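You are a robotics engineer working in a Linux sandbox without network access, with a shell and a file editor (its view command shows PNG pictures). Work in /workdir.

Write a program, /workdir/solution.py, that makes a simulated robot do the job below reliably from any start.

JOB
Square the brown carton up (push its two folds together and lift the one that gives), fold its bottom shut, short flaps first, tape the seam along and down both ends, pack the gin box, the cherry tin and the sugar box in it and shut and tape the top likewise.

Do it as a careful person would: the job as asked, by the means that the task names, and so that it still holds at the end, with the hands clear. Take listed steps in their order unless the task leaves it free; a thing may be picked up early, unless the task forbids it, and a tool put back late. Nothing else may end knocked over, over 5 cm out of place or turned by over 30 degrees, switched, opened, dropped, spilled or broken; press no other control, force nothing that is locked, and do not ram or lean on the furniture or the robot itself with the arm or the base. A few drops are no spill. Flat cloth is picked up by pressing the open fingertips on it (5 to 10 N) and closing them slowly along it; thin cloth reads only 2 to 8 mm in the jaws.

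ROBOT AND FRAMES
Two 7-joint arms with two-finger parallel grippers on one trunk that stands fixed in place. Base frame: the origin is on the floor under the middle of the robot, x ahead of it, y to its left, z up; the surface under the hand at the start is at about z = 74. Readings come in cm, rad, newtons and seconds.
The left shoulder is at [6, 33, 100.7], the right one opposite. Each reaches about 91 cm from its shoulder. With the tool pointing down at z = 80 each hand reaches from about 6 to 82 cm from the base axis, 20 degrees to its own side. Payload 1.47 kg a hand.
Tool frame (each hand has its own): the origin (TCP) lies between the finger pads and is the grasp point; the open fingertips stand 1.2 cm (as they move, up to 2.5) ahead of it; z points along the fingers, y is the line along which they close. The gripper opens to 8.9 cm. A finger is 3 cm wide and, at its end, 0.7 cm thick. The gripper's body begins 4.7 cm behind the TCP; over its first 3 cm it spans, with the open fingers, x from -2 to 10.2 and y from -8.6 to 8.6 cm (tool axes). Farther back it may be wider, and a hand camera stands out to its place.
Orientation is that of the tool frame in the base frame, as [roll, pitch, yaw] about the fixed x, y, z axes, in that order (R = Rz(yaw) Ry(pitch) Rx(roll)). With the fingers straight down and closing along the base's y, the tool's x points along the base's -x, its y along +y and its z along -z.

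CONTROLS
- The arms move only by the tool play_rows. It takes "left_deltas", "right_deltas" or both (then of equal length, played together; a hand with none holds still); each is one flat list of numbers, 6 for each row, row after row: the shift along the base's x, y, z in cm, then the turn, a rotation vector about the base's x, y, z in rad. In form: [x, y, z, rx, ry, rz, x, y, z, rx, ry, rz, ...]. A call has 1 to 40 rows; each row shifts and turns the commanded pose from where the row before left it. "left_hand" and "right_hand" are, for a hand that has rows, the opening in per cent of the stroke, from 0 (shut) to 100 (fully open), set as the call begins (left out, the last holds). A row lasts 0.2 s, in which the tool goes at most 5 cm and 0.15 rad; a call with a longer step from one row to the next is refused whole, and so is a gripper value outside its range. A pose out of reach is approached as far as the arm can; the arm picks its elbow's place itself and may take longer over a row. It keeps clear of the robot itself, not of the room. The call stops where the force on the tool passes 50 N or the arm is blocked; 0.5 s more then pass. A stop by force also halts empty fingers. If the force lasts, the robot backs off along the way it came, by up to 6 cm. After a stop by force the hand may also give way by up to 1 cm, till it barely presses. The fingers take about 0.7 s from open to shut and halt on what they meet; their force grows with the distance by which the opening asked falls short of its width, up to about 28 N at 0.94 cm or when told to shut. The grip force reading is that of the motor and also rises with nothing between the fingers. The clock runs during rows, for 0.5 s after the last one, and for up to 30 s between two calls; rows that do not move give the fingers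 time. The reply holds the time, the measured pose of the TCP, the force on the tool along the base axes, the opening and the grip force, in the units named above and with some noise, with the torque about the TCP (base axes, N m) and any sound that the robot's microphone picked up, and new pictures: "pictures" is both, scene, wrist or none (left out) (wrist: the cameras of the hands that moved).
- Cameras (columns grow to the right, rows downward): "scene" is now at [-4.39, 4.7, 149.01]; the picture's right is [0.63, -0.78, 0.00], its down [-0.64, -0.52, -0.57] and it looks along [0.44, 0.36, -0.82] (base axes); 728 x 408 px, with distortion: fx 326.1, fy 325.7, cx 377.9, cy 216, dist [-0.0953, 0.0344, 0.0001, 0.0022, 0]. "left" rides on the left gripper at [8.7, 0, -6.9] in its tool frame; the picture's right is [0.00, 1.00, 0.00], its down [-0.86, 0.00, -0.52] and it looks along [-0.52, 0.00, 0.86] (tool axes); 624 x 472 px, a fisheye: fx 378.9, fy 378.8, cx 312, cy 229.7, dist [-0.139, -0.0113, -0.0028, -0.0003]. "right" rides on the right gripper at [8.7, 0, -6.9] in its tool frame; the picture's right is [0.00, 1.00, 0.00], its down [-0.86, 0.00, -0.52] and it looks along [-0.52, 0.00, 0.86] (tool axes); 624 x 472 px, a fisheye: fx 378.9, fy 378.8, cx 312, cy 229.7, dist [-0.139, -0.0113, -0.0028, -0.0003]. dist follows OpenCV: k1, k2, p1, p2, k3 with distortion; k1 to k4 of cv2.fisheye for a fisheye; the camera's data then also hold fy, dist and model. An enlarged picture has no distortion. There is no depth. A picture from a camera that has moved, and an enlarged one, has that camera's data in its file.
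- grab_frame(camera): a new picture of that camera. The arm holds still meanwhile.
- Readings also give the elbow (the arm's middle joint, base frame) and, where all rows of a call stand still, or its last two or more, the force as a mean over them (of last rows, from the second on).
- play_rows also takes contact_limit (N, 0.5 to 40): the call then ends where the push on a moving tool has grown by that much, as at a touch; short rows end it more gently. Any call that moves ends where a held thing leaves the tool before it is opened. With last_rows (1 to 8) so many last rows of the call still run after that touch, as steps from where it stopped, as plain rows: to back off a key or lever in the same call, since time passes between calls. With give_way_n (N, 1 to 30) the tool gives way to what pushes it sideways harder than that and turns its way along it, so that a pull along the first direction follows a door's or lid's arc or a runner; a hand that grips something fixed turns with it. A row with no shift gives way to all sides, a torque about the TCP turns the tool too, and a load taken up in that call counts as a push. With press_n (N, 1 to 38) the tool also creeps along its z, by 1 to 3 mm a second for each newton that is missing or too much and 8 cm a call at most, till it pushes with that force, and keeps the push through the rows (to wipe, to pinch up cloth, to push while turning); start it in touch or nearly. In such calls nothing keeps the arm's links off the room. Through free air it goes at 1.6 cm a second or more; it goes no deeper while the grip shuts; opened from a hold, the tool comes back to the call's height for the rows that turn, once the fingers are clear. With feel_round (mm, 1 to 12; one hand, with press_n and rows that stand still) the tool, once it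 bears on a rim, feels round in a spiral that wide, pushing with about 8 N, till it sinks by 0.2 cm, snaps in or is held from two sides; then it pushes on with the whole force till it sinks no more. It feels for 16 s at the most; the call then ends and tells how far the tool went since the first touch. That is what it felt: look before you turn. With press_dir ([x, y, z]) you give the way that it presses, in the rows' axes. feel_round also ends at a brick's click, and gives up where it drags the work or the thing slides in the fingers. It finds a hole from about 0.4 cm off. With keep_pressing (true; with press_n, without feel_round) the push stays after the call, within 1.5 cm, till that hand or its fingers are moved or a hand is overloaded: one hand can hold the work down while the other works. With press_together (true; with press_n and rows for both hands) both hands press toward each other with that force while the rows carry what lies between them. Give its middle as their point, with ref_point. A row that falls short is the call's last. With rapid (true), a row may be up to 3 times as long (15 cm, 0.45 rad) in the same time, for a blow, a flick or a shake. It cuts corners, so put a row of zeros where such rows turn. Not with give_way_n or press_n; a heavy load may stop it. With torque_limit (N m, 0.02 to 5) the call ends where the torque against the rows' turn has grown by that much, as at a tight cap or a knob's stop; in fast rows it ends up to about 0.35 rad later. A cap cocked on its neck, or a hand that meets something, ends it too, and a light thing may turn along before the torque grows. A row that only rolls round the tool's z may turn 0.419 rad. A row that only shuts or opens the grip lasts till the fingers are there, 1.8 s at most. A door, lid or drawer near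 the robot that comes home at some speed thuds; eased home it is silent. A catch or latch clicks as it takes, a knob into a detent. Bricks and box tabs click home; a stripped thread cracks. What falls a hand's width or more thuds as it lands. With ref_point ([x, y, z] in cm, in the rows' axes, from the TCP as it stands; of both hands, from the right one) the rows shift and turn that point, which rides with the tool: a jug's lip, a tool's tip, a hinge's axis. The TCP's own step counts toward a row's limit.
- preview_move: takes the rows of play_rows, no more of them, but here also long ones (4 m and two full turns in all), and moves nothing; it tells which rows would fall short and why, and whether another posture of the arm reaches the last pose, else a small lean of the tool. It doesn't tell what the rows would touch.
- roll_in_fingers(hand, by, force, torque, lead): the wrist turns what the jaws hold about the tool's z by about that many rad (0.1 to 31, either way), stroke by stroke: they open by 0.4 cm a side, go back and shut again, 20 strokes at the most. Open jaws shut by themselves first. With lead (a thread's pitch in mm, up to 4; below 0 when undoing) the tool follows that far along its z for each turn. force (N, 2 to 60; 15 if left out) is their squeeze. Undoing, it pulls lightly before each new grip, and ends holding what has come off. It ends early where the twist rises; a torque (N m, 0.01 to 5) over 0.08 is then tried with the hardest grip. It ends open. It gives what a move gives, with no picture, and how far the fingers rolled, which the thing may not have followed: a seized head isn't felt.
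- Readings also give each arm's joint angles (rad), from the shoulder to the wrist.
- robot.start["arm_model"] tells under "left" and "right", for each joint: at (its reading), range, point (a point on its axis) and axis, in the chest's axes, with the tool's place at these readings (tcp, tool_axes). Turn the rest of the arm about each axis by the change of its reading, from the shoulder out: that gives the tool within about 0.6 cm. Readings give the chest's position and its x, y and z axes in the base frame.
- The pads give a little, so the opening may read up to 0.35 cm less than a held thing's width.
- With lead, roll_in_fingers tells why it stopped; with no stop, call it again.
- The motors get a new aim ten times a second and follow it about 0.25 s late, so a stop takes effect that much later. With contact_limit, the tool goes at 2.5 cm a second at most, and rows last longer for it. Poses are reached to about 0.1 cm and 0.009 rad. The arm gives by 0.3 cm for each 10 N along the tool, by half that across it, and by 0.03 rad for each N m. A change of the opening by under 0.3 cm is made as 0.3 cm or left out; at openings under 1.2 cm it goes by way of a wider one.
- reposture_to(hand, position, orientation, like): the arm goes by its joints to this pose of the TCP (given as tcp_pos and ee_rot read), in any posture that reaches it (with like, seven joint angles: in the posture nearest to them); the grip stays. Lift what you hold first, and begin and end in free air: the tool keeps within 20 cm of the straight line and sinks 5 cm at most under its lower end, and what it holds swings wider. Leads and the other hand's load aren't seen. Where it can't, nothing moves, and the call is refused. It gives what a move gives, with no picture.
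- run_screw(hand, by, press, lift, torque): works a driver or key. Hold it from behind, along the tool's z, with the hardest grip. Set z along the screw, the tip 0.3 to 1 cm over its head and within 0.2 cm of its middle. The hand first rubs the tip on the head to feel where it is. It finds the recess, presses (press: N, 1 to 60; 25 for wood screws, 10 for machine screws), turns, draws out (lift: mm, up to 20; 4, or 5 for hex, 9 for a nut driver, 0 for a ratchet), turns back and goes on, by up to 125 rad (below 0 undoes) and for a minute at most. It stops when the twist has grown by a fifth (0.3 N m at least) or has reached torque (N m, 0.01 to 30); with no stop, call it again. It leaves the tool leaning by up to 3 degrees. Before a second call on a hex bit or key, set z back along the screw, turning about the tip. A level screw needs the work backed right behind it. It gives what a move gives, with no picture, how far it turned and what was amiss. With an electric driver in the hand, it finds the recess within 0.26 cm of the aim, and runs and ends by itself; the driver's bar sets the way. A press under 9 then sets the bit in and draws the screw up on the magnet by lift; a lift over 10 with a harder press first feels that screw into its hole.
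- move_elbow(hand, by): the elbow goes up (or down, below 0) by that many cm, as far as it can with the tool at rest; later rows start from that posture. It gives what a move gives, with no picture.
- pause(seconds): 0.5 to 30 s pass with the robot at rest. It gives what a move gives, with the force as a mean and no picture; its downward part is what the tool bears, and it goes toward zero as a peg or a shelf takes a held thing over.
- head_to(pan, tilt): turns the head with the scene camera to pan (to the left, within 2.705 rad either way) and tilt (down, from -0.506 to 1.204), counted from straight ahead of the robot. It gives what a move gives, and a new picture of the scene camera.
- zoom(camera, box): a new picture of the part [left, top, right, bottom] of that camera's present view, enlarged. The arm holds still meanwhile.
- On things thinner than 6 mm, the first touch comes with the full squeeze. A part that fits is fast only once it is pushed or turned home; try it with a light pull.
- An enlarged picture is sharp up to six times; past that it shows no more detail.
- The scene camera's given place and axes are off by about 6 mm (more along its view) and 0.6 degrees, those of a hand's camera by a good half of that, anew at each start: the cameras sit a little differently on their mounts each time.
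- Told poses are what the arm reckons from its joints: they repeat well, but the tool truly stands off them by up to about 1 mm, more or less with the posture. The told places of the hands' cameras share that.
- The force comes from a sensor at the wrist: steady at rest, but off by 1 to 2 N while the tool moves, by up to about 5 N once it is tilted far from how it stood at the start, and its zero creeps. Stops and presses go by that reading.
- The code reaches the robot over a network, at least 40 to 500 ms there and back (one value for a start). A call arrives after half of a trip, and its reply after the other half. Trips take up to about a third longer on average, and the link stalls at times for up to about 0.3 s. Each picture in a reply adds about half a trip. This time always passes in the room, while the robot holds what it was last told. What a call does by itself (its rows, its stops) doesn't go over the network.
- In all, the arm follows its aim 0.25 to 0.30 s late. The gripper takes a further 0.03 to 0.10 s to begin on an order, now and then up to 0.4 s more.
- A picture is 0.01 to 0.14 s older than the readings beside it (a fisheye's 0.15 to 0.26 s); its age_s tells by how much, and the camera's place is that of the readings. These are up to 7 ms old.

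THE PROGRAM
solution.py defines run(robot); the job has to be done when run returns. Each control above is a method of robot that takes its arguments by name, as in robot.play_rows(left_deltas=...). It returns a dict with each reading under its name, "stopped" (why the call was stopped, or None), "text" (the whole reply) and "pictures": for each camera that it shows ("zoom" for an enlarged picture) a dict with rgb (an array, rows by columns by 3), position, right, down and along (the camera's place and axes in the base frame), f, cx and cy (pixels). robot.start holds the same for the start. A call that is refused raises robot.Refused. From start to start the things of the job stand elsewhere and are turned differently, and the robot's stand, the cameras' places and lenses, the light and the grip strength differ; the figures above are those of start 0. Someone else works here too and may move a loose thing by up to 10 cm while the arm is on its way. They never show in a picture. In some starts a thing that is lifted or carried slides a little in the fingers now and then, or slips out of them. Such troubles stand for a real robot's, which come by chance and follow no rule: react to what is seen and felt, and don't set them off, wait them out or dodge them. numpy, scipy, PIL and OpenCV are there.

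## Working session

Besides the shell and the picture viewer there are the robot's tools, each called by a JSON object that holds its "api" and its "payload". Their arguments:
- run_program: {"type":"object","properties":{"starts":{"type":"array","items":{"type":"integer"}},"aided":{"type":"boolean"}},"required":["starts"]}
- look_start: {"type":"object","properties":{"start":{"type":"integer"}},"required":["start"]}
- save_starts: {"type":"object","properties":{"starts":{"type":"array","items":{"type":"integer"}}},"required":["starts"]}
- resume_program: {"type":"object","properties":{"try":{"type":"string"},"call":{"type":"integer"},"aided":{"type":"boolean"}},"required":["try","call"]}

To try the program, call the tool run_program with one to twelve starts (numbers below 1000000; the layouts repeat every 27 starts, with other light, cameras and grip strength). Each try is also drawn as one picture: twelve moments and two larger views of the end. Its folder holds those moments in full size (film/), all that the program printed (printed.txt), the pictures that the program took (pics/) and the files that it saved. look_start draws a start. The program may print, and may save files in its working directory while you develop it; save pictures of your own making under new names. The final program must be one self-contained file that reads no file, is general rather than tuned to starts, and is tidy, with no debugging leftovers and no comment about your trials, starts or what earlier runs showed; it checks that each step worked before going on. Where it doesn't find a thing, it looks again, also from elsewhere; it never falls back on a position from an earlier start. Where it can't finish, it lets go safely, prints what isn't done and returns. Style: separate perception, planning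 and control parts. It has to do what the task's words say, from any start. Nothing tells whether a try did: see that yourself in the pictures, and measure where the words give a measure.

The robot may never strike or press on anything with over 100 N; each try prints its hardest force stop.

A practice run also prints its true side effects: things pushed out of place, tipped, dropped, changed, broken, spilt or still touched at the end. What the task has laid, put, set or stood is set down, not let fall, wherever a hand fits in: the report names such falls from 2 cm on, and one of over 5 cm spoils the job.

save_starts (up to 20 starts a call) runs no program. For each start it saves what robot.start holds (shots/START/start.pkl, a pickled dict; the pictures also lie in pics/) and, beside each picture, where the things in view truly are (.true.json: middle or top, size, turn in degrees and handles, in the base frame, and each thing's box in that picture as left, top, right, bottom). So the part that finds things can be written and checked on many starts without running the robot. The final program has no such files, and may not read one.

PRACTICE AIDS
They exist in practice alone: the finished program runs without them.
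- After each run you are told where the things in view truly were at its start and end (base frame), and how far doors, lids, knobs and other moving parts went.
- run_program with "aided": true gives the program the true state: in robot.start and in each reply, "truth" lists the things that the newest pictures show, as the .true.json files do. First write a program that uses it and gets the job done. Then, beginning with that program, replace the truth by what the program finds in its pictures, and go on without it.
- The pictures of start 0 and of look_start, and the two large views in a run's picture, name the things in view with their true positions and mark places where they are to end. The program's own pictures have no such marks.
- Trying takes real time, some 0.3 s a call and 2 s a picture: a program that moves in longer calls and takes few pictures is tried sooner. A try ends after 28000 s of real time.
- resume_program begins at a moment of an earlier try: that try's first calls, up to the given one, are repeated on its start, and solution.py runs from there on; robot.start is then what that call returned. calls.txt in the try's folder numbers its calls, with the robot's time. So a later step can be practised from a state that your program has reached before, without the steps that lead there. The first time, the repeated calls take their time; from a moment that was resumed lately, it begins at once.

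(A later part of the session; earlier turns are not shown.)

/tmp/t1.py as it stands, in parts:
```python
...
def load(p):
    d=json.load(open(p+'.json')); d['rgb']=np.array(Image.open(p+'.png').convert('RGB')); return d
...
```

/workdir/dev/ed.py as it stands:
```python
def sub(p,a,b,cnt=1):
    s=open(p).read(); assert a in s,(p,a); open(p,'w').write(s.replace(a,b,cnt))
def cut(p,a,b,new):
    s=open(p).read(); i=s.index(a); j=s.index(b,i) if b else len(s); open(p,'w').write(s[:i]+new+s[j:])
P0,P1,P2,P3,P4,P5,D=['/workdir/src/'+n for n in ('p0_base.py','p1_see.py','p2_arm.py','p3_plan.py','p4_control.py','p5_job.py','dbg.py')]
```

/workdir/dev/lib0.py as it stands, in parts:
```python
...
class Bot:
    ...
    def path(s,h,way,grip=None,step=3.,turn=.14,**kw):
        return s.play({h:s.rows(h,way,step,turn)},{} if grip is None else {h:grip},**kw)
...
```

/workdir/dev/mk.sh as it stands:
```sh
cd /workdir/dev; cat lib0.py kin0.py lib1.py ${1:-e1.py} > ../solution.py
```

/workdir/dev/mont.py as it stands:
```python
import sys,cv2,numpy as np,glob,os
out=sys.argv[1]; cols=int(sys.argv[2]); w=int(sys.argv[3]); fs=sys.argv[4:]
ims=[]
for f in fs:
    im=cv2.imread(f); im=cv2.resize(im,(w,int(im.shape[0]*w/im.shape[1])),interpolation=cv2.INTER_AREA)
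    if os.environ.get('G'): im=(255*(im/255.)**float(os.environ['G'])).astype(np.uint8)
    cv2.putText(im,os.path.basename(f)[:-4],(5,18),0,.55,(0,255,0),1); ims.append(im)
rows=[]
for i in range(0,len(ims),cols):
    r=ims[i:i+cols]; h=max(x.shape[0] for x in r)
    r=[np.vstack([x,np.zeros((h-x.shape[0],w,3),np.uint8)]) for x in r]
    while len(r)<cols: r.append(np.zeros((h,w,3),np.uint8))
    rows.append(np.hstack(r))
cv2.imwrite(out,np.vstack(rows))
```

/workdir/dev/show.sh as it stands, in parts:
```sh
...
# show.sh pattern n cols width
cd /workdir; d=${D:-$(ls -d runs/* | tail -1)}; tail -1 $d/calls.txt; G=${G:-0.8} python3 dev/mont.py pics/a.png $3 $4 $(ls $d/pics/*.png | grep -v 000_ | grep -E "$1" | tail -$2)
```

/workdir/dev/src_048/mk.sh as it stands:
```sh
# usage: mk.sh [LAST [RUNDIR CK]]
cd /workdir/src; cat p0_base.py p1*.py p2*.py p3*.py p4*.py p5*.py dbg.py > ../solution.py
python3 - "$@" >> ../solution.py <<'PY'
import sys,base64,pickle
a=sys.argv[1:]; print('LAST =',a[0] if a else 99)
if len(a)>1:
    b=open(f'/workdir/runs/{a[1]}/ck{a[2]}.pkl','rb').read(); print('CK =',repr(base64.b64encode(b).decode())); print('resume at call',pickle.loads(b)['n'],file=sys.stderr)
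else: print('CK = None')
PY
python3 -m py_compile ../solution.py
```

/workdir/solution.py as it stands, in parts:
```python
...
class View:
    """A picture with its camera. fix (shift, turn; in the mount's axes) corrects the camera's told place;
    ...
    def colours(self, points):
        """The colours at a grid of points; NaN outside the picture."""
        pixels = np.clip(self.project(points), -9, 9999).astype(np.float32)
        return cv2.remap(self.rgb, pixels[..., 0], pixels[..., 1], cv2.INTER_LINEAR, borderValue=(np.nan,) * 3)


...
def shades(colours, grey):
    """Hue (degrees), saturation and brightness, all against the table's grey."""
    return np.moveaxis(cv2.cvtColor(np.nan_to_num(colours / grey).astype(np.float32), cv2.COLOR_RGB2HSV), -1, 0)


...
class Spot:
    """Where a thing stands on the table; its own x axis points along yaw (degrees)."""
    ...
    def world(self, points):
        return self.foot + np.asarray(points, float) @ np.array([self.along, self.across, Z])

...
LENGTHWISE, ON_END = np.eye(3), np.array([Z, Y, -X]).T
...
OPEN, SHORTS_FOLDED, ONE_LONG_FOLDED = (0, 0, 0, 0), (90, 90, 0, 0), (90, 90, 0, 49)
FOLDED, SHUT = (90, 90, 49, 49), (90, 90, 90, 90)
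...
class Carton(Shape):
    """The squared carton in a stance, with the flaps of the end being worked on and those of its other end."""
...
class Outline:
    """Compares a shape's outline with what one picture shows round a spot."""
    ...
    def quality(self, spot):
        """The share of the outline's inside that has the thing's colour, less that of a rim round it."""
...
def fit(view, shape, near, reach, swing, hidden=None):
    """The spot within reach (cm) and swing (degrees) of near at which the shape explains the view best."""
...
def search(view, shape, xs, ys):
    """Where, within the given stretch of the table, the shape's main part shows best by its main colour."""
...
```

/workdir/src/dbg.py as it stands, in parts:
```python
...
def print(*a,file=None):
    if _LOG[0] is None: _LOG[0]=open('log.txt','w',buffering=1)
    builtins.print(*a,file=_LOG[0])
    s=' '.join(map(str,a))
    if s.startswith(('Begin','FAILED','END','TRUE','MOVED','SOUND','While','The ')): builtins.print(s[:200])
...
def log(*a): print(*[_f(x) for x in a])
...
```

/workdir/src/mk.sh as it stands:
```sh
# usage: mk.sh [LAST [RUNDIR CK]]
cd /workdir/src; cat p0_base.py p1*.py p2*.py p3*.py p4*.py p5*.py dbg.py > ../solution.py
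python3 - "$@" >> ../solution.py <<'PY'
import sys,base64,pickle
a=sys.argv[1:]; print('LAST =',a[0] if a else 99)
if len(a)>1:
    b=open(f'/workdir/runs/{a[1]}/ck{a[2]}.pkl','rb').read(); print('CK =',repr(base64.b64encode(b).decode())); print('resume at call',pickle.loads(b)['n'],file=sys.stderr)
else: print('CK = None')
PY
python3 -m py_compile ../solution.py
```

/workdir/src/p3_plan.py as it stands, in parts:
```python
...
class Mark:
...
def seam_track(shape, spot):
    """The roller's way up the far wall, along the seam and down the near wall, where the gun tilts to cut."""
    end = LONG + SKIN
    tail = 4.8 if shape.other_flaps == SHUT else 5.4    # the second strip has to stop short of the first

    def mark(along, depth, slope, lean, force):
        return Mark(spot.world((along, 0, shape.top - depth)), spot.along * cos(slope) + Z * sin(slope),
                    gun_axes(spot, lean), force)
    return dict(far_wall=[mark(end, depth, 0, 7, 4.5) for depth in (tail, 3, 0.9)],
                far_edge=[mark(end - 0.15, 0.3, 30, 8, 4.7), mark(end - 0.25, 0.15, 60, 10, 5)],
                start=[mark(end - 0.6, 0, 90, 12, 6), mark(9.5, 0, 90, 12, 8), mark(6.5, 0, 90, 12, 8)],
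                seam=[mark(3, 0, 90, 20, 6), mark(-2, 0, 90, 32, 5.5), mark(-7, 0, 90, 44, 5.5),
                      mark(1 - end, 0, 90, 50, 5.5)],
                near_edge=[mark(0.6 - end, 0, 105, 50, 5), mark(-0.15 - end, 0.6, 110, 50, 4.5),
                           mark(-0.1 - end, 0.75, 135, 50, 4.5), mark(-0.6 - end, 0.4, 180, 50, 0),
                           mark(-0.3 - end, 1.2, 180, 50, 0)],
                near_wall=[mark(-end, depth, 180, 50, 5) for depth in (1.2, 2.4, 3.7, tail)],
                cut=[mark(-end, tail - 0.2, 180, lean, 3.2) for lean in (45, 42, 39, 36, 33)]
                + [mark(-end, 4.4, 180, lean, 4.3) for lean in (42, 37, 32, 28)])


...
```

```bash
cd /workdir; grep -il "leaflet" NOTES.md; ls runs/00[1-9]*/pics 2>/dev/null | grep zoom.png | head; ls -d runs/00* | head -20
```

```text
NOTES.md
003_zoom.png
004_zoom.png
010_zoom.png
014_zoom.png
017_zoom.png
005_zoom.png
008_zoom.png
012_zoom.png
015_zoom.png
019_zoom.png
runs/003_start0
runs/004_start0
runs/005_start0
runs/006_start20
runs/007_start20
runs/008_start20
runs/009_start20
```

```bash
cd /workdir; python3 dev/mont.py pics/a.png 3 520 $(ls runs/003_start0/pics/*zoom.png runs/004_start0/pics/*zoom.png | head -6)
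```

```text
(no output)
```

View /workdir/pics/a.png

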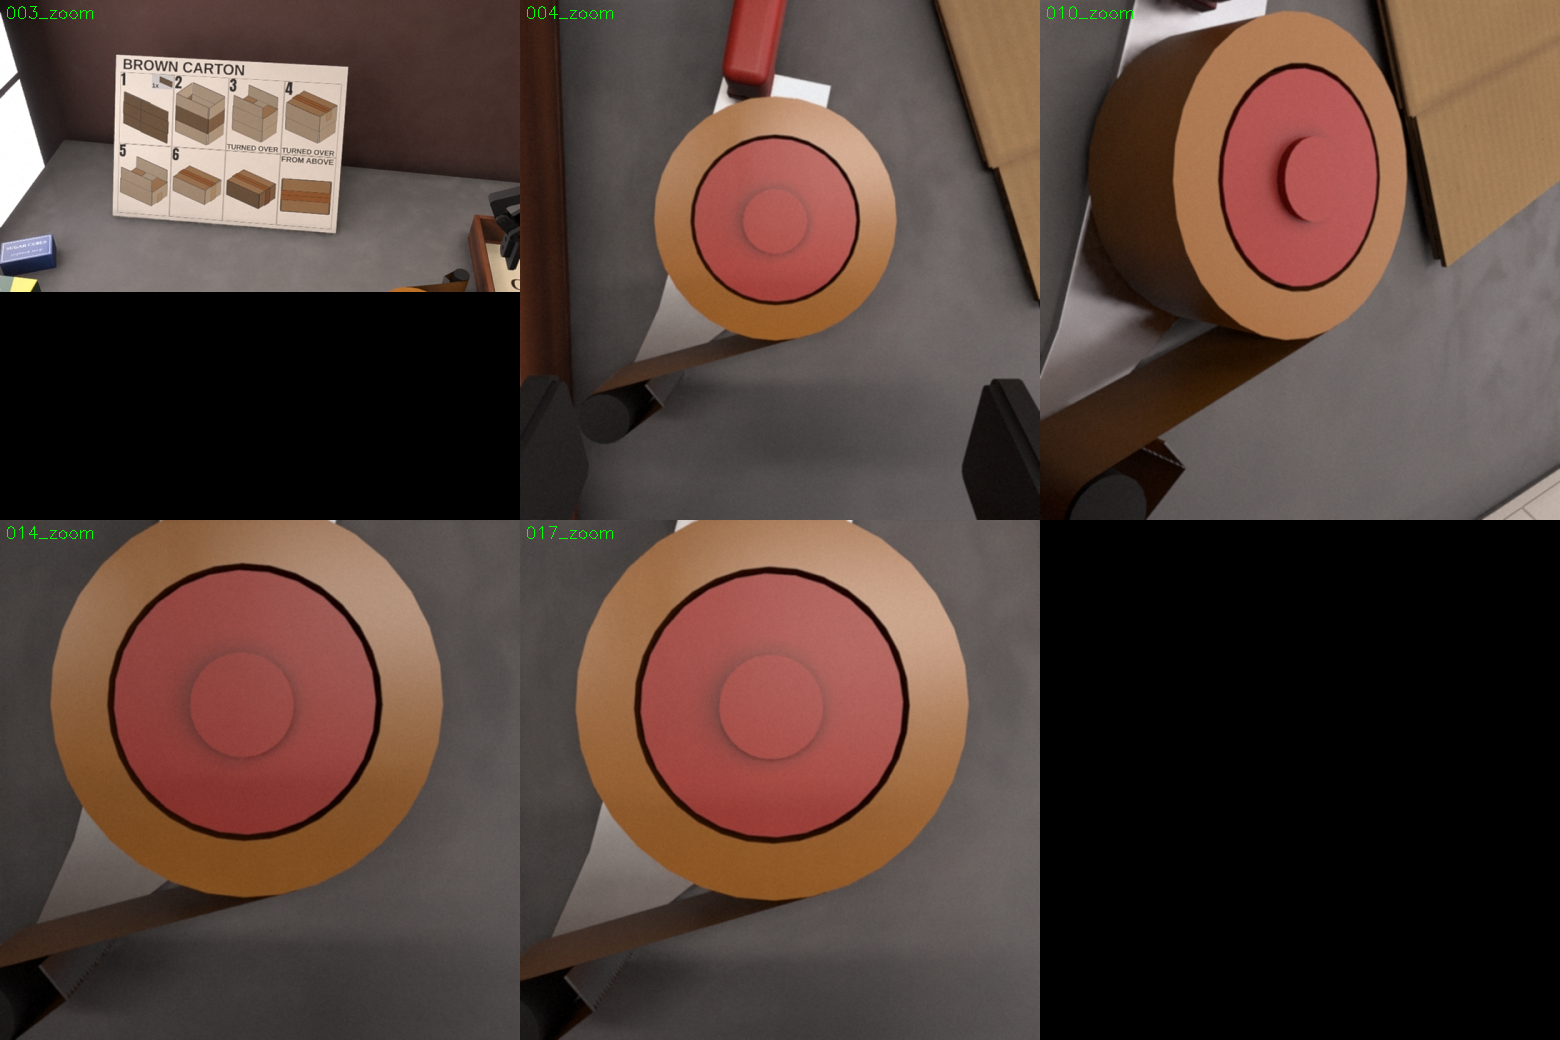

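```bash
cd /workdir; sed -n 56,100p runs/069_start47/log.txt | cut -c1-150; cat > dev/far.py <<'EOF'
import glob,re,sys
for f in sorted(sum([glob.glob(a+'/log.txt') for a in sys.argv[1:]],[])):
    L=open(f).read().split('\n'); R=None; o=[]
    for l in L:
        if l.startswith('seat'): R=[]
        if R is not None and l.startswith('  roll'):
            m=re.match(r'  roll \[(.*?)\] (\d+) F \[(.*?)\] err \[(.*?)\](.*)',l)
            if int(m[2])==7: R.append('%.1f/%.1f%s'%(float(m[1].split()[2]),float(m[3].split()[0]),'R' if 'rip' in m[5] else ''))
            else: print(f.split('/')[1],*R); R=None
EOF
python3 dev/far.py runs/069_* runs/067_*
```

```text
weights [ 0.6 -0.9 -3.8] [ 0.5 -0.8 -3.4] [ 0.73  0.3  -0.75  1.34  1.    1.5   1.48]
  slip h [ 0.03  0.03 -0.06] about v -1.3 about w 0.0
choose [6.11]
carton (50.8 6.2 0.9) -> (50.9 6.2 0.7) q0.98 h0.22 k1.00 err 0.42 0.14 z87.1 yaw 0.7
held t 264.8 | l [40.37, 5.96, 95.13] F[-2.1, 0.8, 12.1] w3.99 | r [61.39, -8.55, 118.59] F[0.6, -0.6, -3.5] w2.2
  #  bB=90 bW=92 fB=90 lB=90 lW=88 | ([50.5, -2.2, 87.1], 2.0, 90)
seat [-0.5  -0.05  0.27] [-0.11 -0.08 -0.06]
  roll [63.14  6.42 86.98] 7 F [ 3.7  0.3 -0.2] err [0. 0. 0.]
  roll [63.14  6.42 86.98] 7 F [ 3.9  0.3 -0.4] err [-0.12 -0.    0.  ]
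  roll [63.14  6.42 89.38] 7 F [ 3.5  0.3 -0.9] err [-0.21 -0.    0.  ] heard: rip
  roll [63.14  6.42 89.38] 7 F [ 4.3  0.5 -1. ] err [-0.36 -0.01  0.  ] heard: rip
  roll [63.14  6.42 91.48] 7 F [ 4.6  0.3 -0.3] err [-0.39 -0.01  0.  ] heard: rip
  roll [62.99  6.42 92.08] 8 F [3.6  0.4  0.81] err [-0.38 -0.01  0.  ] heard: rip
  roll [62.99  6.42 92.08] 8 F [3.2  0.2  0.81] err [-0.38 -0.01  0.22]
  roll [62.99  6.42 92.08] 8 F [2.9  0.2  2.31] err [-0.38 -0.01  0.41]
  roll [62.89  6.42 92.23] 10 F [1.09 0.41 1.93] err [-0.38 -0.01  0.32]
  roll [62.89  6.42 92.23] 10 F [2.39 0.11 4.93] err [-0.38 -0.01  0.04]
  roll [62.54  6.41 92.38] 12 F [0.39 0.81 3.75] err [-0.38 -0.01  0.01]
  roll [62.54  6.41 92.38] 12 F [0.49 0.51 3.55] err [-0.38 -0.01 -0.05]
  roll [62.54  6.41 92.38] 12 F [0.49 0.61 6.05] err [-0.38 -0.01 -0.11]
  roll [60.26  6.38 92.38] 12 F [1.19 0.41 7.15] err [-0.38 -0.01 -0.11] heard: rip
  roll [57.27  6.33 92.38] 12 F [0.79 0.11 7.75] err [-0.38 -0.01 -0.13] heard: rip
aside t 309.9 | l [49.28, 13.0, 94.79] F[-3.5, 0.9, 10.1] w0.0 | r [55.93, 6.33, 112.99] F[1.4, -0.8, 4.1] w2.2
  #  bB=90 bW=92 fB=90 lB=90 lW=88 rB=90 rW=88 | ([50.5, -2.3, 87.1], 2.0, 90)
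  slip h [ 0.07 -0.1  -0.09] about v -0.8 about w 0.8
  roll [53.77  6.28 92.38] 20 F [0.97 0.63 6.44] err [-0.38 -0.01 -0.14] heard: rip
  roll [48.77  6.2  92.38] 32 F [0.74 0.86 6.35] err [-0.38 -0.01 -0.12] heard: rip, rip
  roll [43.77  6.12 92.38] 44 F [0.71 0.39 4.86] err [-0.38 -0.01 -0.08] heard: rip, rip
  roll [39.39  6.05 92.38] 50 F [0.6 0.6 6.4] err [-0.38 -0.01 -0.13] heard: rip
  roll [38.09  6.03 91.18] 50 F [-0.8  0.9 -0.4] err [-0.38 -0.01 -0.04]
  roll [38.39  6.04 91.18] 50 F [-3.5  0.6 -0.7] err [-0.38 -0.01 -0.04] heard: rip
  roll [38.39  6.04 91.18] 50 F [-4.3  0.4 -0.2] err [-0.26 -0.   -0.04]
  roll [38.39  6.04 89.98] 50 F [-4.5  0.7  0.2] err [-0.21 -0.   -0.04]
  roll [38.39  6.04 88.68] 50 F [-4.3  0.8  0. ] err [-0.17 -0.   -0.04] heard: rip
  roll [38.39  6.04 86.98] 50 F [-4.6  1.   0.4] err [-0.12 -0.   -0.04] heard: rip
  slip h [ 0.08  0.11 -0.1 ] about v -0.7 about w -1.1
  roll [38.39  6.04 87.18] 45 F [-4.29  0.49 -0.34] err [-0.08 -0.   -0.04]
  roll [38.39  6.04 87.18] 42 F [-4.68  0.58 -0.46] err [-0.08 -0.   -0.04] heard: snap
carton (50.8 6.2 0.9) -> (50.9 6.2 2.9) q0.95 h0.00 k0.98 err 0.18 0.13 z87.1 yaw -0.6
tape contrast [0.34 0.33 0.34 0.35 0.34 0.35 0.35 0.35 0.35 0.35 0.36 0.37]
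tape contrast [0.38 0.38 0.37 0.38]
== 7 return_gun call 190 t 346.1
  slip h [ 0.03  0.06 -0.11] about v -0.9 about w -0.3
laid t 367.6 | l [22.99, 32.02, 115.97] F[0.1, -0.3, 0.2] w0.0 | r [56.77, -23.07, 76.89] F[-0.3, -0.2, 0.8] w2.2
sight tape gun (52.5 -23.1 -1.8) (52.6 -22.8 -2.0) 0.94 0.04
067_start27 87.0/3.0 87.0/3.9 89.4/4.1R 91.5/4.6R
067_start29 87.0/3.1 87.0/3.3 87.0/3.9 89.4/4.1R 91.5/4.3R
067_start29 79.8/2.8R 79.8/4.1 81.6/3.7R 81.6/4.2 83.7/4.6R
067_start30 87.0/2.9 87.0/2.9 87.0/4.2 89.4/4.4R 91.5/4.0R
067_start30 79.8/2.9 79.8/3.2 79.8/4.3R 81.6/4.6R 83.7/4.3R
067_start31 87.0/3.4 87.0/4.2 89.4/3.8R 89.4/4.4 91.5/4.3R
067_start31 87.0/3.4 87.0/4.1 89.4/4.2R 91.5/4.7R
067_start31 79.8/3.8R 79.8/4.5 81.6/4.4R 83.7/5.2R
067_start32 87.0/3.7 87.0/3.8 87.0/3.9 89.4/4.1R 91.5/4.8R
067_start32 79.8/3.2 79.8/3.6 79.8/4.0R 81.6/4.5R 83.7/4.0R
067_start33 87.0/3.2 87.0/3.6 87.0/3.8 87.0/4.1 89.4/4.3R 91.5/4.2R
067_start33 79.8/3.3 79.8/3.7 79.8/4.3R 81.6/4.6R 83.7/4.4R
067_start34 87.0/6.6 87.0/5.5 89.4/4.2R 91.5/4.5R
067_start35 87.0/5.1 89.4/4.3R 91.5/4.2R
067_start36 87.0/5.9 89.4/4.5R 91.5/4.0R
067_start36 87.0/5.4R 89.4/5.1R 91.5/4.2R
067_start36 87.0/5.2R 89.4/4.4R 91.5/4.1R
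067_start36 79.8/7.3R 79.8/5.2 81.6/4.8R 83.7/4.7R
067_start37 87.0/3.7 87.0/4.5R 89.4/4.0R 91.5/4.4R
067_start37 87.0/3.6 87.0/3.9 89.4/4.1R 91.5/4.5R
067_start37 79.8/3.8R 79.8/4.4 81.6/4.0 83.7/4.2R
067_start38 87.0/3.2 87.0/3.9 89.4/4.1R 91.5/4.2R
067_start38 79.8/3.8 79.8/4.1R 81.6/3.5R 81.6/4.8 83.7/4.2R
069_start39 87.0/3.2 87.0/4.0 89.4/3.8 89.4/4.0R 91.5/4.5R
069_start39 79.8/3.5R 79.8/4.2 81.6/4.1R 83.7/4.5R
069_start40 87.0/3.6 87.0/3.9 89.4/4.1R 91.5/3.8R 91.5/3.8 91.5/4.6
069_start40 79.8/5.4R 81.6/3.6R 81.6/4.4 83.7/4.6R
069_start41 87.0/2.7 87.0/3.6 87.0/3.8 89.4/3.9R 91.5/4.1R
069_start41 79.8/4.7R 81.6/4.3R 83.7/4.4R
069_start42 87.0/3.0 87.0/3.8 89.4/3.8R 91.5/3.6R 91.5/4.7
069_start42 79.8/4.1R 81.6/4.2R 83.7/4.3R
069_start43 87.0/2.7 87.0/3.1 87.0/3.7 87.0/4.2 89.4/4.0R 91.5/4.4R
069_start43 79.8/3.6 79.8/4.4R 81.6/4.2R 83.7/4.3R
069_start44 87.0/2.3 87.0/3.3 87.0/4.2 89.4/4.1R 91.5/3.9R
069_start44 79.8/3.3R 79.8/4.5 81.6/4.4R 83.7/4.3R
069_start45 87.0/3.0 87.0/4.0 89.4/4.3R 91.5/4.3R
069_start45 79.8/3.0 79.8/3.9R 81.6/3.8R 83.7/4.2R
069_start46 87.0/5.4 89.4/4.6R 91.5/4.3R
069_start46 79.8/6.8R 79.8/4.6 81.6/4.8R 83.7/4.1R
069_start47 87.0/3.7 87.0/3.9 89.4/3.5R 89.4/4.3R 91.5/4.6R
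069_start47 79.8/4.1R 81.6/4.2R 83.7/4.1R
069_start48 87.0/3.5 87.0/4.4 89.4/4.0R 91.5/4.1R
069_start48 79.8/3.7 79.8/4.1 81.6/3.9 83.7/4.1R
069_start49 87.0/3.1 87.0/4.0 89.4/3.9R 91.5/3.9R
069_start49 79.8/6.4R 79.8/4.7 81.6/4.9R 83.7/4.5R
069_start50 87.0/4.6 89.4/4.4R 91.5/4.3R
069_start50 79.8/4.6R 81.6/4.4R 83.7/5.2R
```

```bash
cd /workdir; cat > dev/tails.py <<'EOF'
# near wall after the flip (= far wall of the bottom strip), rectified
import sys,json,glob,re,pickle; sys.path.insert(0,'/workdir')
from solution import *
from builtins import print
from PIL import Image
tiles=[]
for d in sorted(sum([glob.glob(a) for a in sys.argv[1:]],[])):
    try: ck=pickle.load(open(d+'/ck12.pkl','rb')); ck9=pickle.load(open(d+'/ck9.pkl','rb'))
    except Exception: continue
    spot=Spot(*ck['spot']); best=None
    C=open(d+'/calls.txt').read().split('\n')
    Zs=sorted(glob.glob(d+'/pics/*_zoom.png')); L=open(d+'/log.txt').read()
    t0=float(re.search(r'== 10 .* t (\S+)',L)[1])
    for f in Zs:
        j=json.load(open(f[:-4]+'.json')); k=int(f.split('/')[-1][:3])
        if j.get('time_s',0)>t0 or (('time_s' not in j) and k>ck9['n']+18): best=f; break
    j['rgb']=np.array(Image.open(best).convert('RGB'))
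    v=View(j,ck['fix']['scene'],ck['room'][:2])
    ys,zs=np.arange(9,-9,-.06),np.arange(12,-1,-.06)
    P=spot.world(np.stack([np.full((len(zs),len(ys)),-12.38),*np.meshgrid(ys,zs)],-1))
    im=np.nan_to_num(v.colours(P)); im=np.clip(im*200/np.percentile(im,90),0,255).astype(np.uint8).copy()
    for z in range(0,11): r=int((12-z)/.06); cv2.line(im,(0,r),(25 if z%5==0 else 10,r),(0,255,0),1)
    cv2.putText(im,d[-11:],(60,14),0,.5,(0,255,0)); tiles.append(im)
while len(tiles)%5: tiles.append(tiles[0]*0)
Image.fromarray(np.vstack([np.hstack(tiles[i:i+5]) for i in range(0,len(tiles),5)])).save('pics/a.png')
EOF
python3 dev/tails.py 'runs/069_*' 'runs/067_*'; rm -f log.txt; cat runs/069_start47/pics/*_zoom.json | head -c 600
```

```text
{"position": [-2.44, 1.56, 149.54], "right": [0.1977, -0.9803, 0.0], "down": [-0.768, -0.1549, -0.6214], "along": [0.6091, 0.1229, -0.7835], "f": 536.3, "cx": 346.7, "cy": 181.2, "age_s": 0.035}{"position": [-2.44, 1.56, 149.54], "right": [0.1977, -0.9803, 0.0], "down": [-0.768, -0.1549, -0.6214], "along": [0.6091, 0.1229, -0.7835], "f": 536.3, "cx": 346.7, "cy": 181.2, "age_s": 0.042}{"position": [-2.44, 1.56, 149.54], "right": [0.1977, -0.9803, 0.0], "down": [-0.768, -0.1549, -0.6214], "along": [0.6091, 0.1229, -0.7835], "f": 536.2, "cx": 341.9, "cy": 184.0, "age_s": 0.021}{"position": [-2.4
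```

View /workdir/pics/a.png

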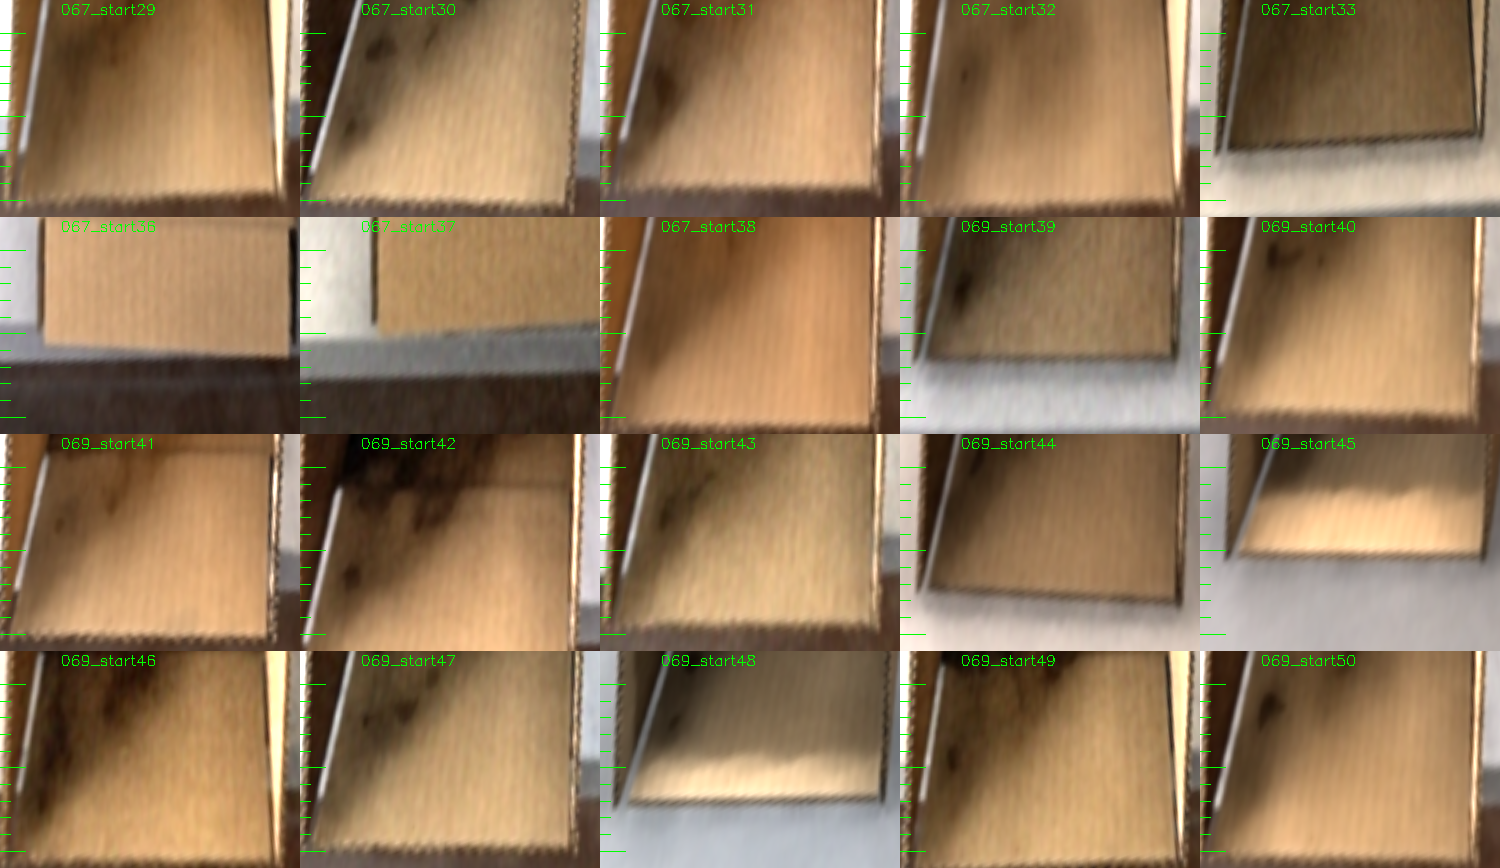

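```bash
cd /workdir; sed -n 280,284p runs/069_start47/calls.txt | cut -c1-150; python3 - <<'EOF'
s=open('/workdir/dev/tails.py').read()
a=s.index("    t0=float"); b=s.index("    j['rgb']")
s=s[:a]+'''    t0=float(re.search(r'== 11 .* t (\\S+)',L)[1])
    for l in C:
        if 'zoom' in l and float(re.search(r'([\\d.]+) s',l)[1])>t0: k=int(re.match(r'\\s*(?:call )?(\\d+)',l)[1]); break
    best=min(Zs,key=lambda f:abs(int(f.split('/')[-1][:3])-k)); j=json.load(open(best[:-4]+'.json'))
'''+s[b:]
open('/workdir/dev/tails.py','w').write(s)
EOF
python3 dev/tails.py 'runs/069_*' 'runs/067_*'; rm -f log.txt
```

```text
280 534.3 s play_rows
281 543.0 s play_rows
282 545.0 s play_rows
283 548.1 s play_rows
284 548.3 s grab_frame
```

View /workdir/pics/a.png

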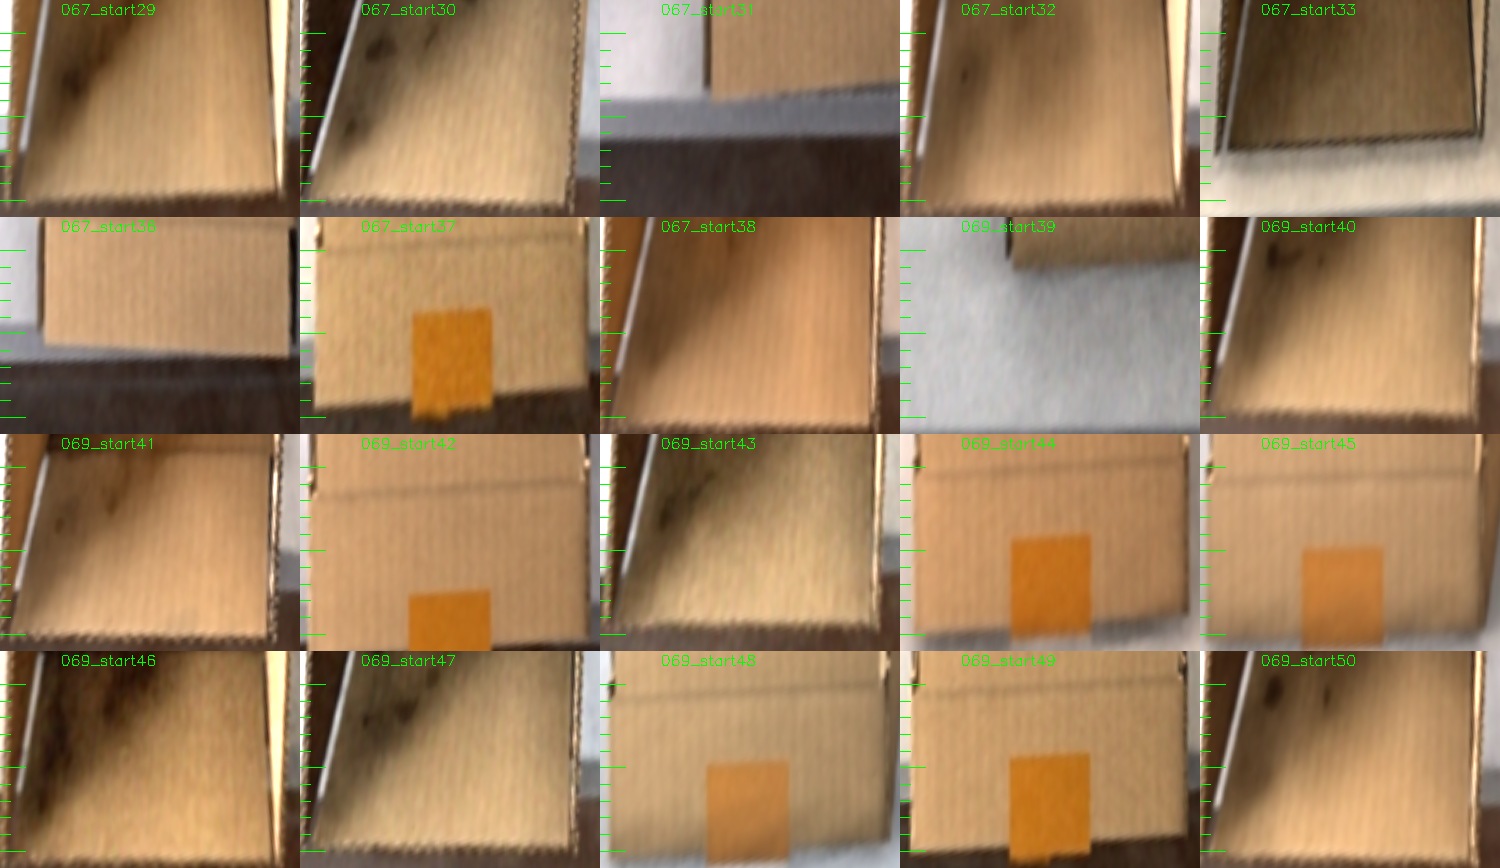

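```bash
cd /workdir; cat > dev/tails.py <<'EOF'
# near wall after the flip (= far wall of the bottom strip), rectified
import sys,json,glob,re,pickle; sys.path.insert(0,'/workdir')
from solution import *
from builtins import print
from PIL import Image
tiles=[]; S=Carton(LENGTHWISE,OPEN,SHUT)
for d in sorted(sum([glob.glob(a) for a in sys.argv[1:]],[])):
    try: ck=pickle.load(open(d+'/ck12.pkl','rb')); ck9=pickle.load(open(d+'/ck9.pkl','rb'))
    except Exception: continue
    spot=Spot(*ck['spot']); o=[]
    for f in sorted(glob.glob(d+'/pics/*_zoom.png')):
        k=int(f.split('/')[-1][:3])
        if not ck9['n']+10<k<ck['n']+25: continue
        j=json.load(open(f[:-4]+'.json')); j['rgb']=np.array(Image.open(f).convert('RGB'))
        v=View(j,ck['fix']['scene'],ck['room'][:2]); o.append((Outline(v,S,spot,2,None).quality(spot),k,v))
    q,k,v=max(o); spot=fit(v,S,spot,2,4).spot
    ys,zs=np.arange(9,-9,-.06),np.arange(12,-1,-.06)
    P=spot.world(np.stack([np.full((len(zs),len(ys)),-12.38),*np.meshgrid(ys,zs)],-1))
    c=np.nan_to_num(v.colours(P)); sat=shades(c,v.grey)[1]; dd=sat[:,130:170].mean(1)-sat[:,np.r_[60:90,210:240]].mean(1)
    tail=zs[(dd>.5*dd[(zs<3)&(zs>1)].mean())&(zs<9)].max()
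    L=open(d+'/log.txt').read(); a=L[:L.index('== 7 ')]; a=a[a.rindex('seat'):]
    print(d[5:],'tail %.1f'%tail,'q%.2f'%q,re.findall(r'\] 7 F \[ *(\S+)',a), 'retaped' if L[:L.index('== 7 ')].count('aside t')>1 else '')
    im=np.clip(c*200/np.percentile(c,90),0,255).astype(np.uint8).copy()
    for z in range(0,11): r=int((12-z)/.06); cv2.line(im,(0,r),(25 if z%5==0 else 10,r),(0,255,0),1)
    cv2.putText(im,d[-11:],(60,14),0,.5,(0,255,0)); tiles.append(im)
while len(tiles)%5: tiles.append(tiles[0]*0)
Image.fromarray(np.vstack([np.hstack(tiles[i:i+5]) for i in range(0,len(tiles),5)])).save('pics/a.png')
EOF
python3 dev/tails.py 'runs/069_*' 'runs/067_*'; rm -f log.txt
```

```text
067_start29 tail 6.2 q0.93 ['3.1', '3.3', '3.9', '4.1', '4.3'] 
067_start30 tail 6.3 q0.98 ['2.9', '2.9', '4.2', '4.4', '4.'] 
067_start31 tail 6.1 q0.98 ['3.4', '4.1', '4.2', '4.7'] retaped
067_start32 tail 6.4 q0.96 ['3.7', '3.8', '3.9', '4.1', '4.8'] 
067_start33 tail 5.8 q0.95 ['3.2', '3.6', '3.8', '4.1', '4.3', '4.2'] 
067_start36 tail 6.0 q0.96 ['5.2', '4.4', '4.1'] retaped
067_start37 tail 6.2 q0.95 ['3.6', '3.9', '4.1', '4.5'] retaped
067_start38 tail 6.1 q0.97 ['3.2', '3.9', '4.1', '4.2'] 
069_start39 tail 3.8 q0.97 ['3.2', '4.', '3.8', '4.', '4.5'] 
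069_start40 tail 6.1 q0.97 ['3.6', '3.9', '4.1', '3.8', '3.8', '4.6'] 
069_start41 tail 6.5 q0.97 ['2.7', '3.6', '3.8', '3.9', '4.1'] 
069_start42 tail 2.7 q0.88 ['3.', '3.8', '3.8', '3.6', '4.7'] 
069_start43 tail 6.5 q0.97 ['2.7', '3.1', '3.7', '4.2', '4.', '4.4'] 
069_start44 tail 5.7 q0.95 ['2.3', '3.3', '4.2', '4.1', '3.9'] 
069_start45 tail 5.2 q0.90 ['3.', '4.', '4.3', '4.3'] 
069_start46 tail 5.9 q0.95 ['5.4', '4.6', '4.3'] 
069_start47 tail 6.4 q0.97 ['3.7', '3.9', '3.5', '4.3', '4.6'] 
069_start48 tail 5.5 q0.94 ['3.5', '4.4', '4.', '4.1'] 
069_start49 tail 6.0 q0.92 ['3.1', '4.', '3.9', '3.9'] 
069_start50 tail 5.8 q0.97 ['4.6', '4.4', '4.3'] 
```

View /workdir/pics/a.png

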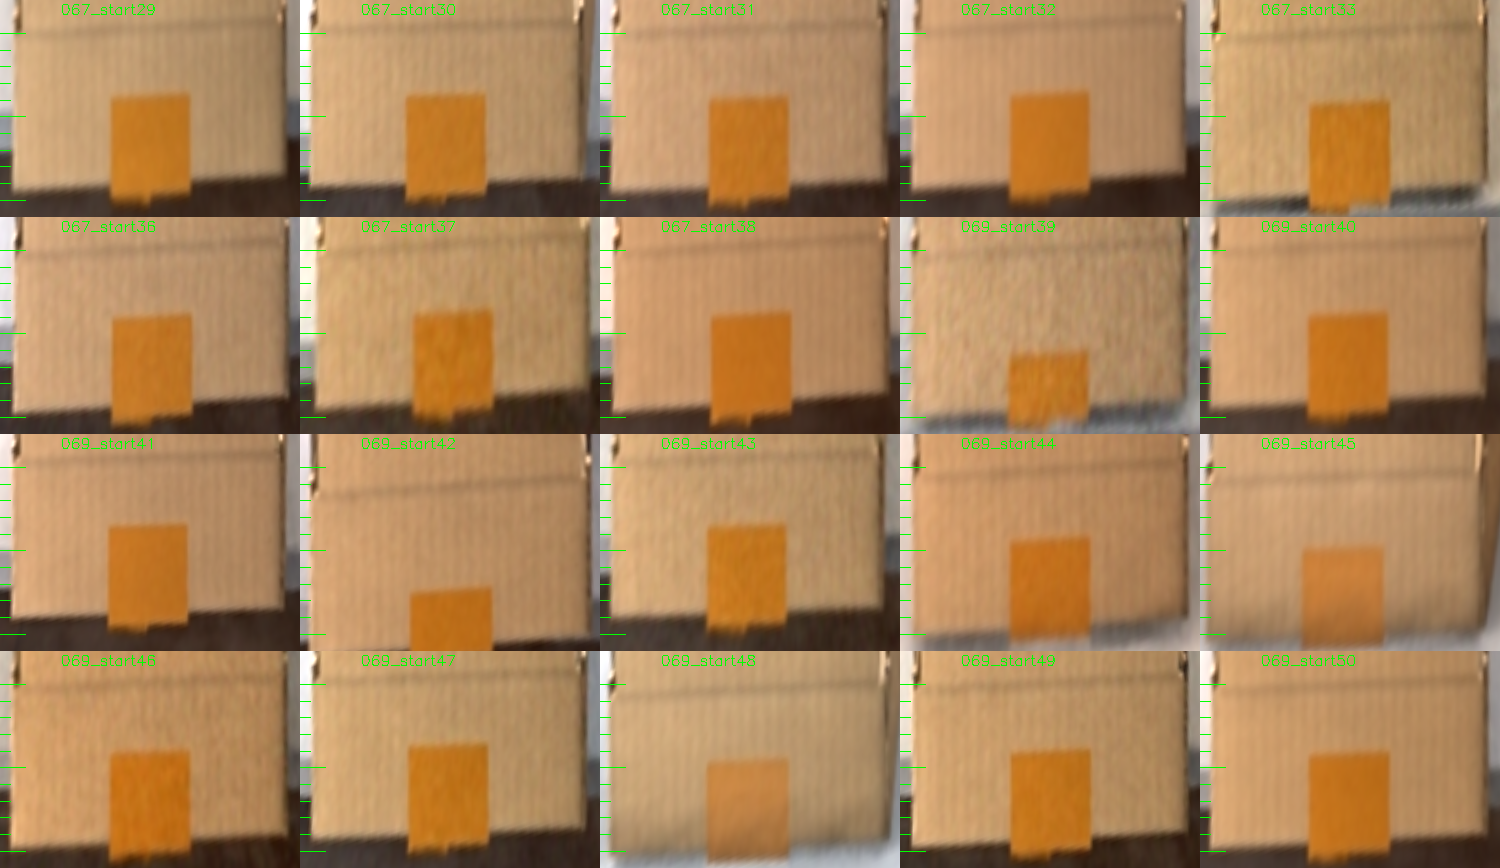

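```bash
cd /workdir; cat > dev/tails2.py <<'EOF'
# near wall right after taping (argv1: 6 bottom / 18 top), rectified
import sys,json,glob,re,pickle; sys.path.insert(0,'/workdir')
from solution import *
from builtins import print
from PIL import Image
K=int(sys.argv[1]); tiles=[]; S=Carton(LENGTHWISE,SHUT,OPEN if K==6 else SHUT)
for d in sorted(sum([glob.glob(a) for a in sys.argv[2:]],[])):
    try: ck=pickle.load(open(d+f'/ck{K}.pkl','rb'))
    except Exception: continue
    spot=Spot(*ck['spot']); o=[]
    for f in sorted(glob.glob(d+'/pics/*_zoom.png')):
        k=int(f.split('/')[-1][:3])
        if not ck['n']-5<k<ck['n']+60: continue
        j=json.load(open(f[:-4]+'.json')); j['rgb']=np.array(Image.open(f).convert('RGB'))
        v=View(j,ck['fix']['scene'],ck['room'][:2]); o.append((Outline(v,S,spot,2,None).quality(spot)>.8,j['f'],k,v))
    q,_,k,v=max(o)
    ys,zs=np.arange(9,-9,-.06),np.arange(-1,12,.06)
    P=spot.world(np.stack([np.full((len(zs),len(ys)),-12.38),*np.meshgrid(ys,S.top-zs)],-1))
    c=np.nan_to_num(v.colours(P))
    im=np.clip(c*200/np.percentile(c[40:150],90),0,255).astype(np.uint8).copy()
    for z in range(0,11): r=int((1+z)/.06); cv2.line(im,(0,r),(25 if z%5==0 else 10,r),(0,255,0),1)
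    cv2.putText(im,d[-11:],(60,210),0,.5,(0,255,0)); tiles.append(im)
while len(tiles)%6: tiles.append(tiles[0]*0)
Image.fromarray(np.vstack([np.hstack(tiles[i:i+6]) for i in range(0,len(tiles),6)])).save(f'pics/t{K}.png')
EOF
python3 dev/tails2.py 6 'runs/069_*'; python3 dev/tails2.py 18 'runs/069_*'; rm -f log.txt; python3 -c "
from PIL import Image; import numpy as np
Image.fromarray(np.vstack([np.array(Image.open(f'pics/t{k}.png')) for k in (6,18)])).save('pics/a.png')"
```

```text
(no output)
```

View /workdir/pics/a.png

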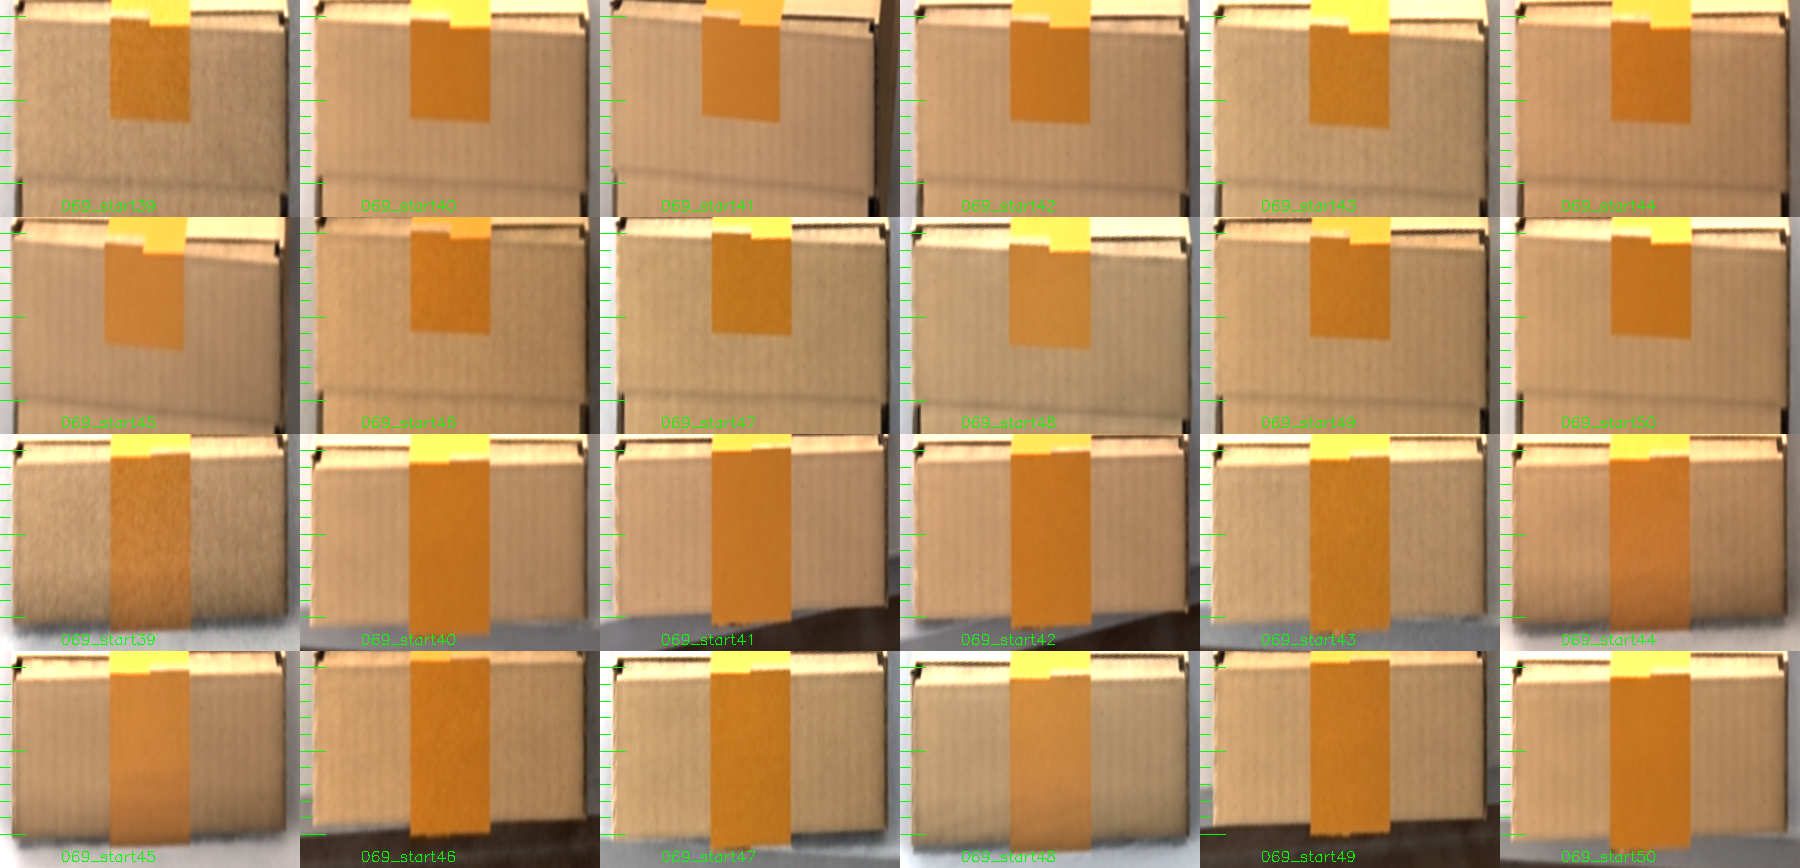

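```bash
cd /workdir; cat > /tmp/e.py <<'EOF'
exec(open('/workdir/dev/ed.py').read())
sub(P3,"far_wall=[mark(end, depth, 0, 7, 4.5) for depth in (tail, 3, 0.9)],","far_wall=[mark(end, depth, 0, 7, force) for depth, force in ((tail, 5.5), (3, 5.1), (0.9, 4.7))],")
sub(P3,"""    tail = 4.8 if shape.other_flaps == SHUT else 5.4    # the second strip has to stop short of the first
""","""    tail = 4.8    # the roller has to stop short of the wall's middle
""")
EOF
python3 /tmp/e.py; sh src/mk.sh
```

```text
(no output)
```

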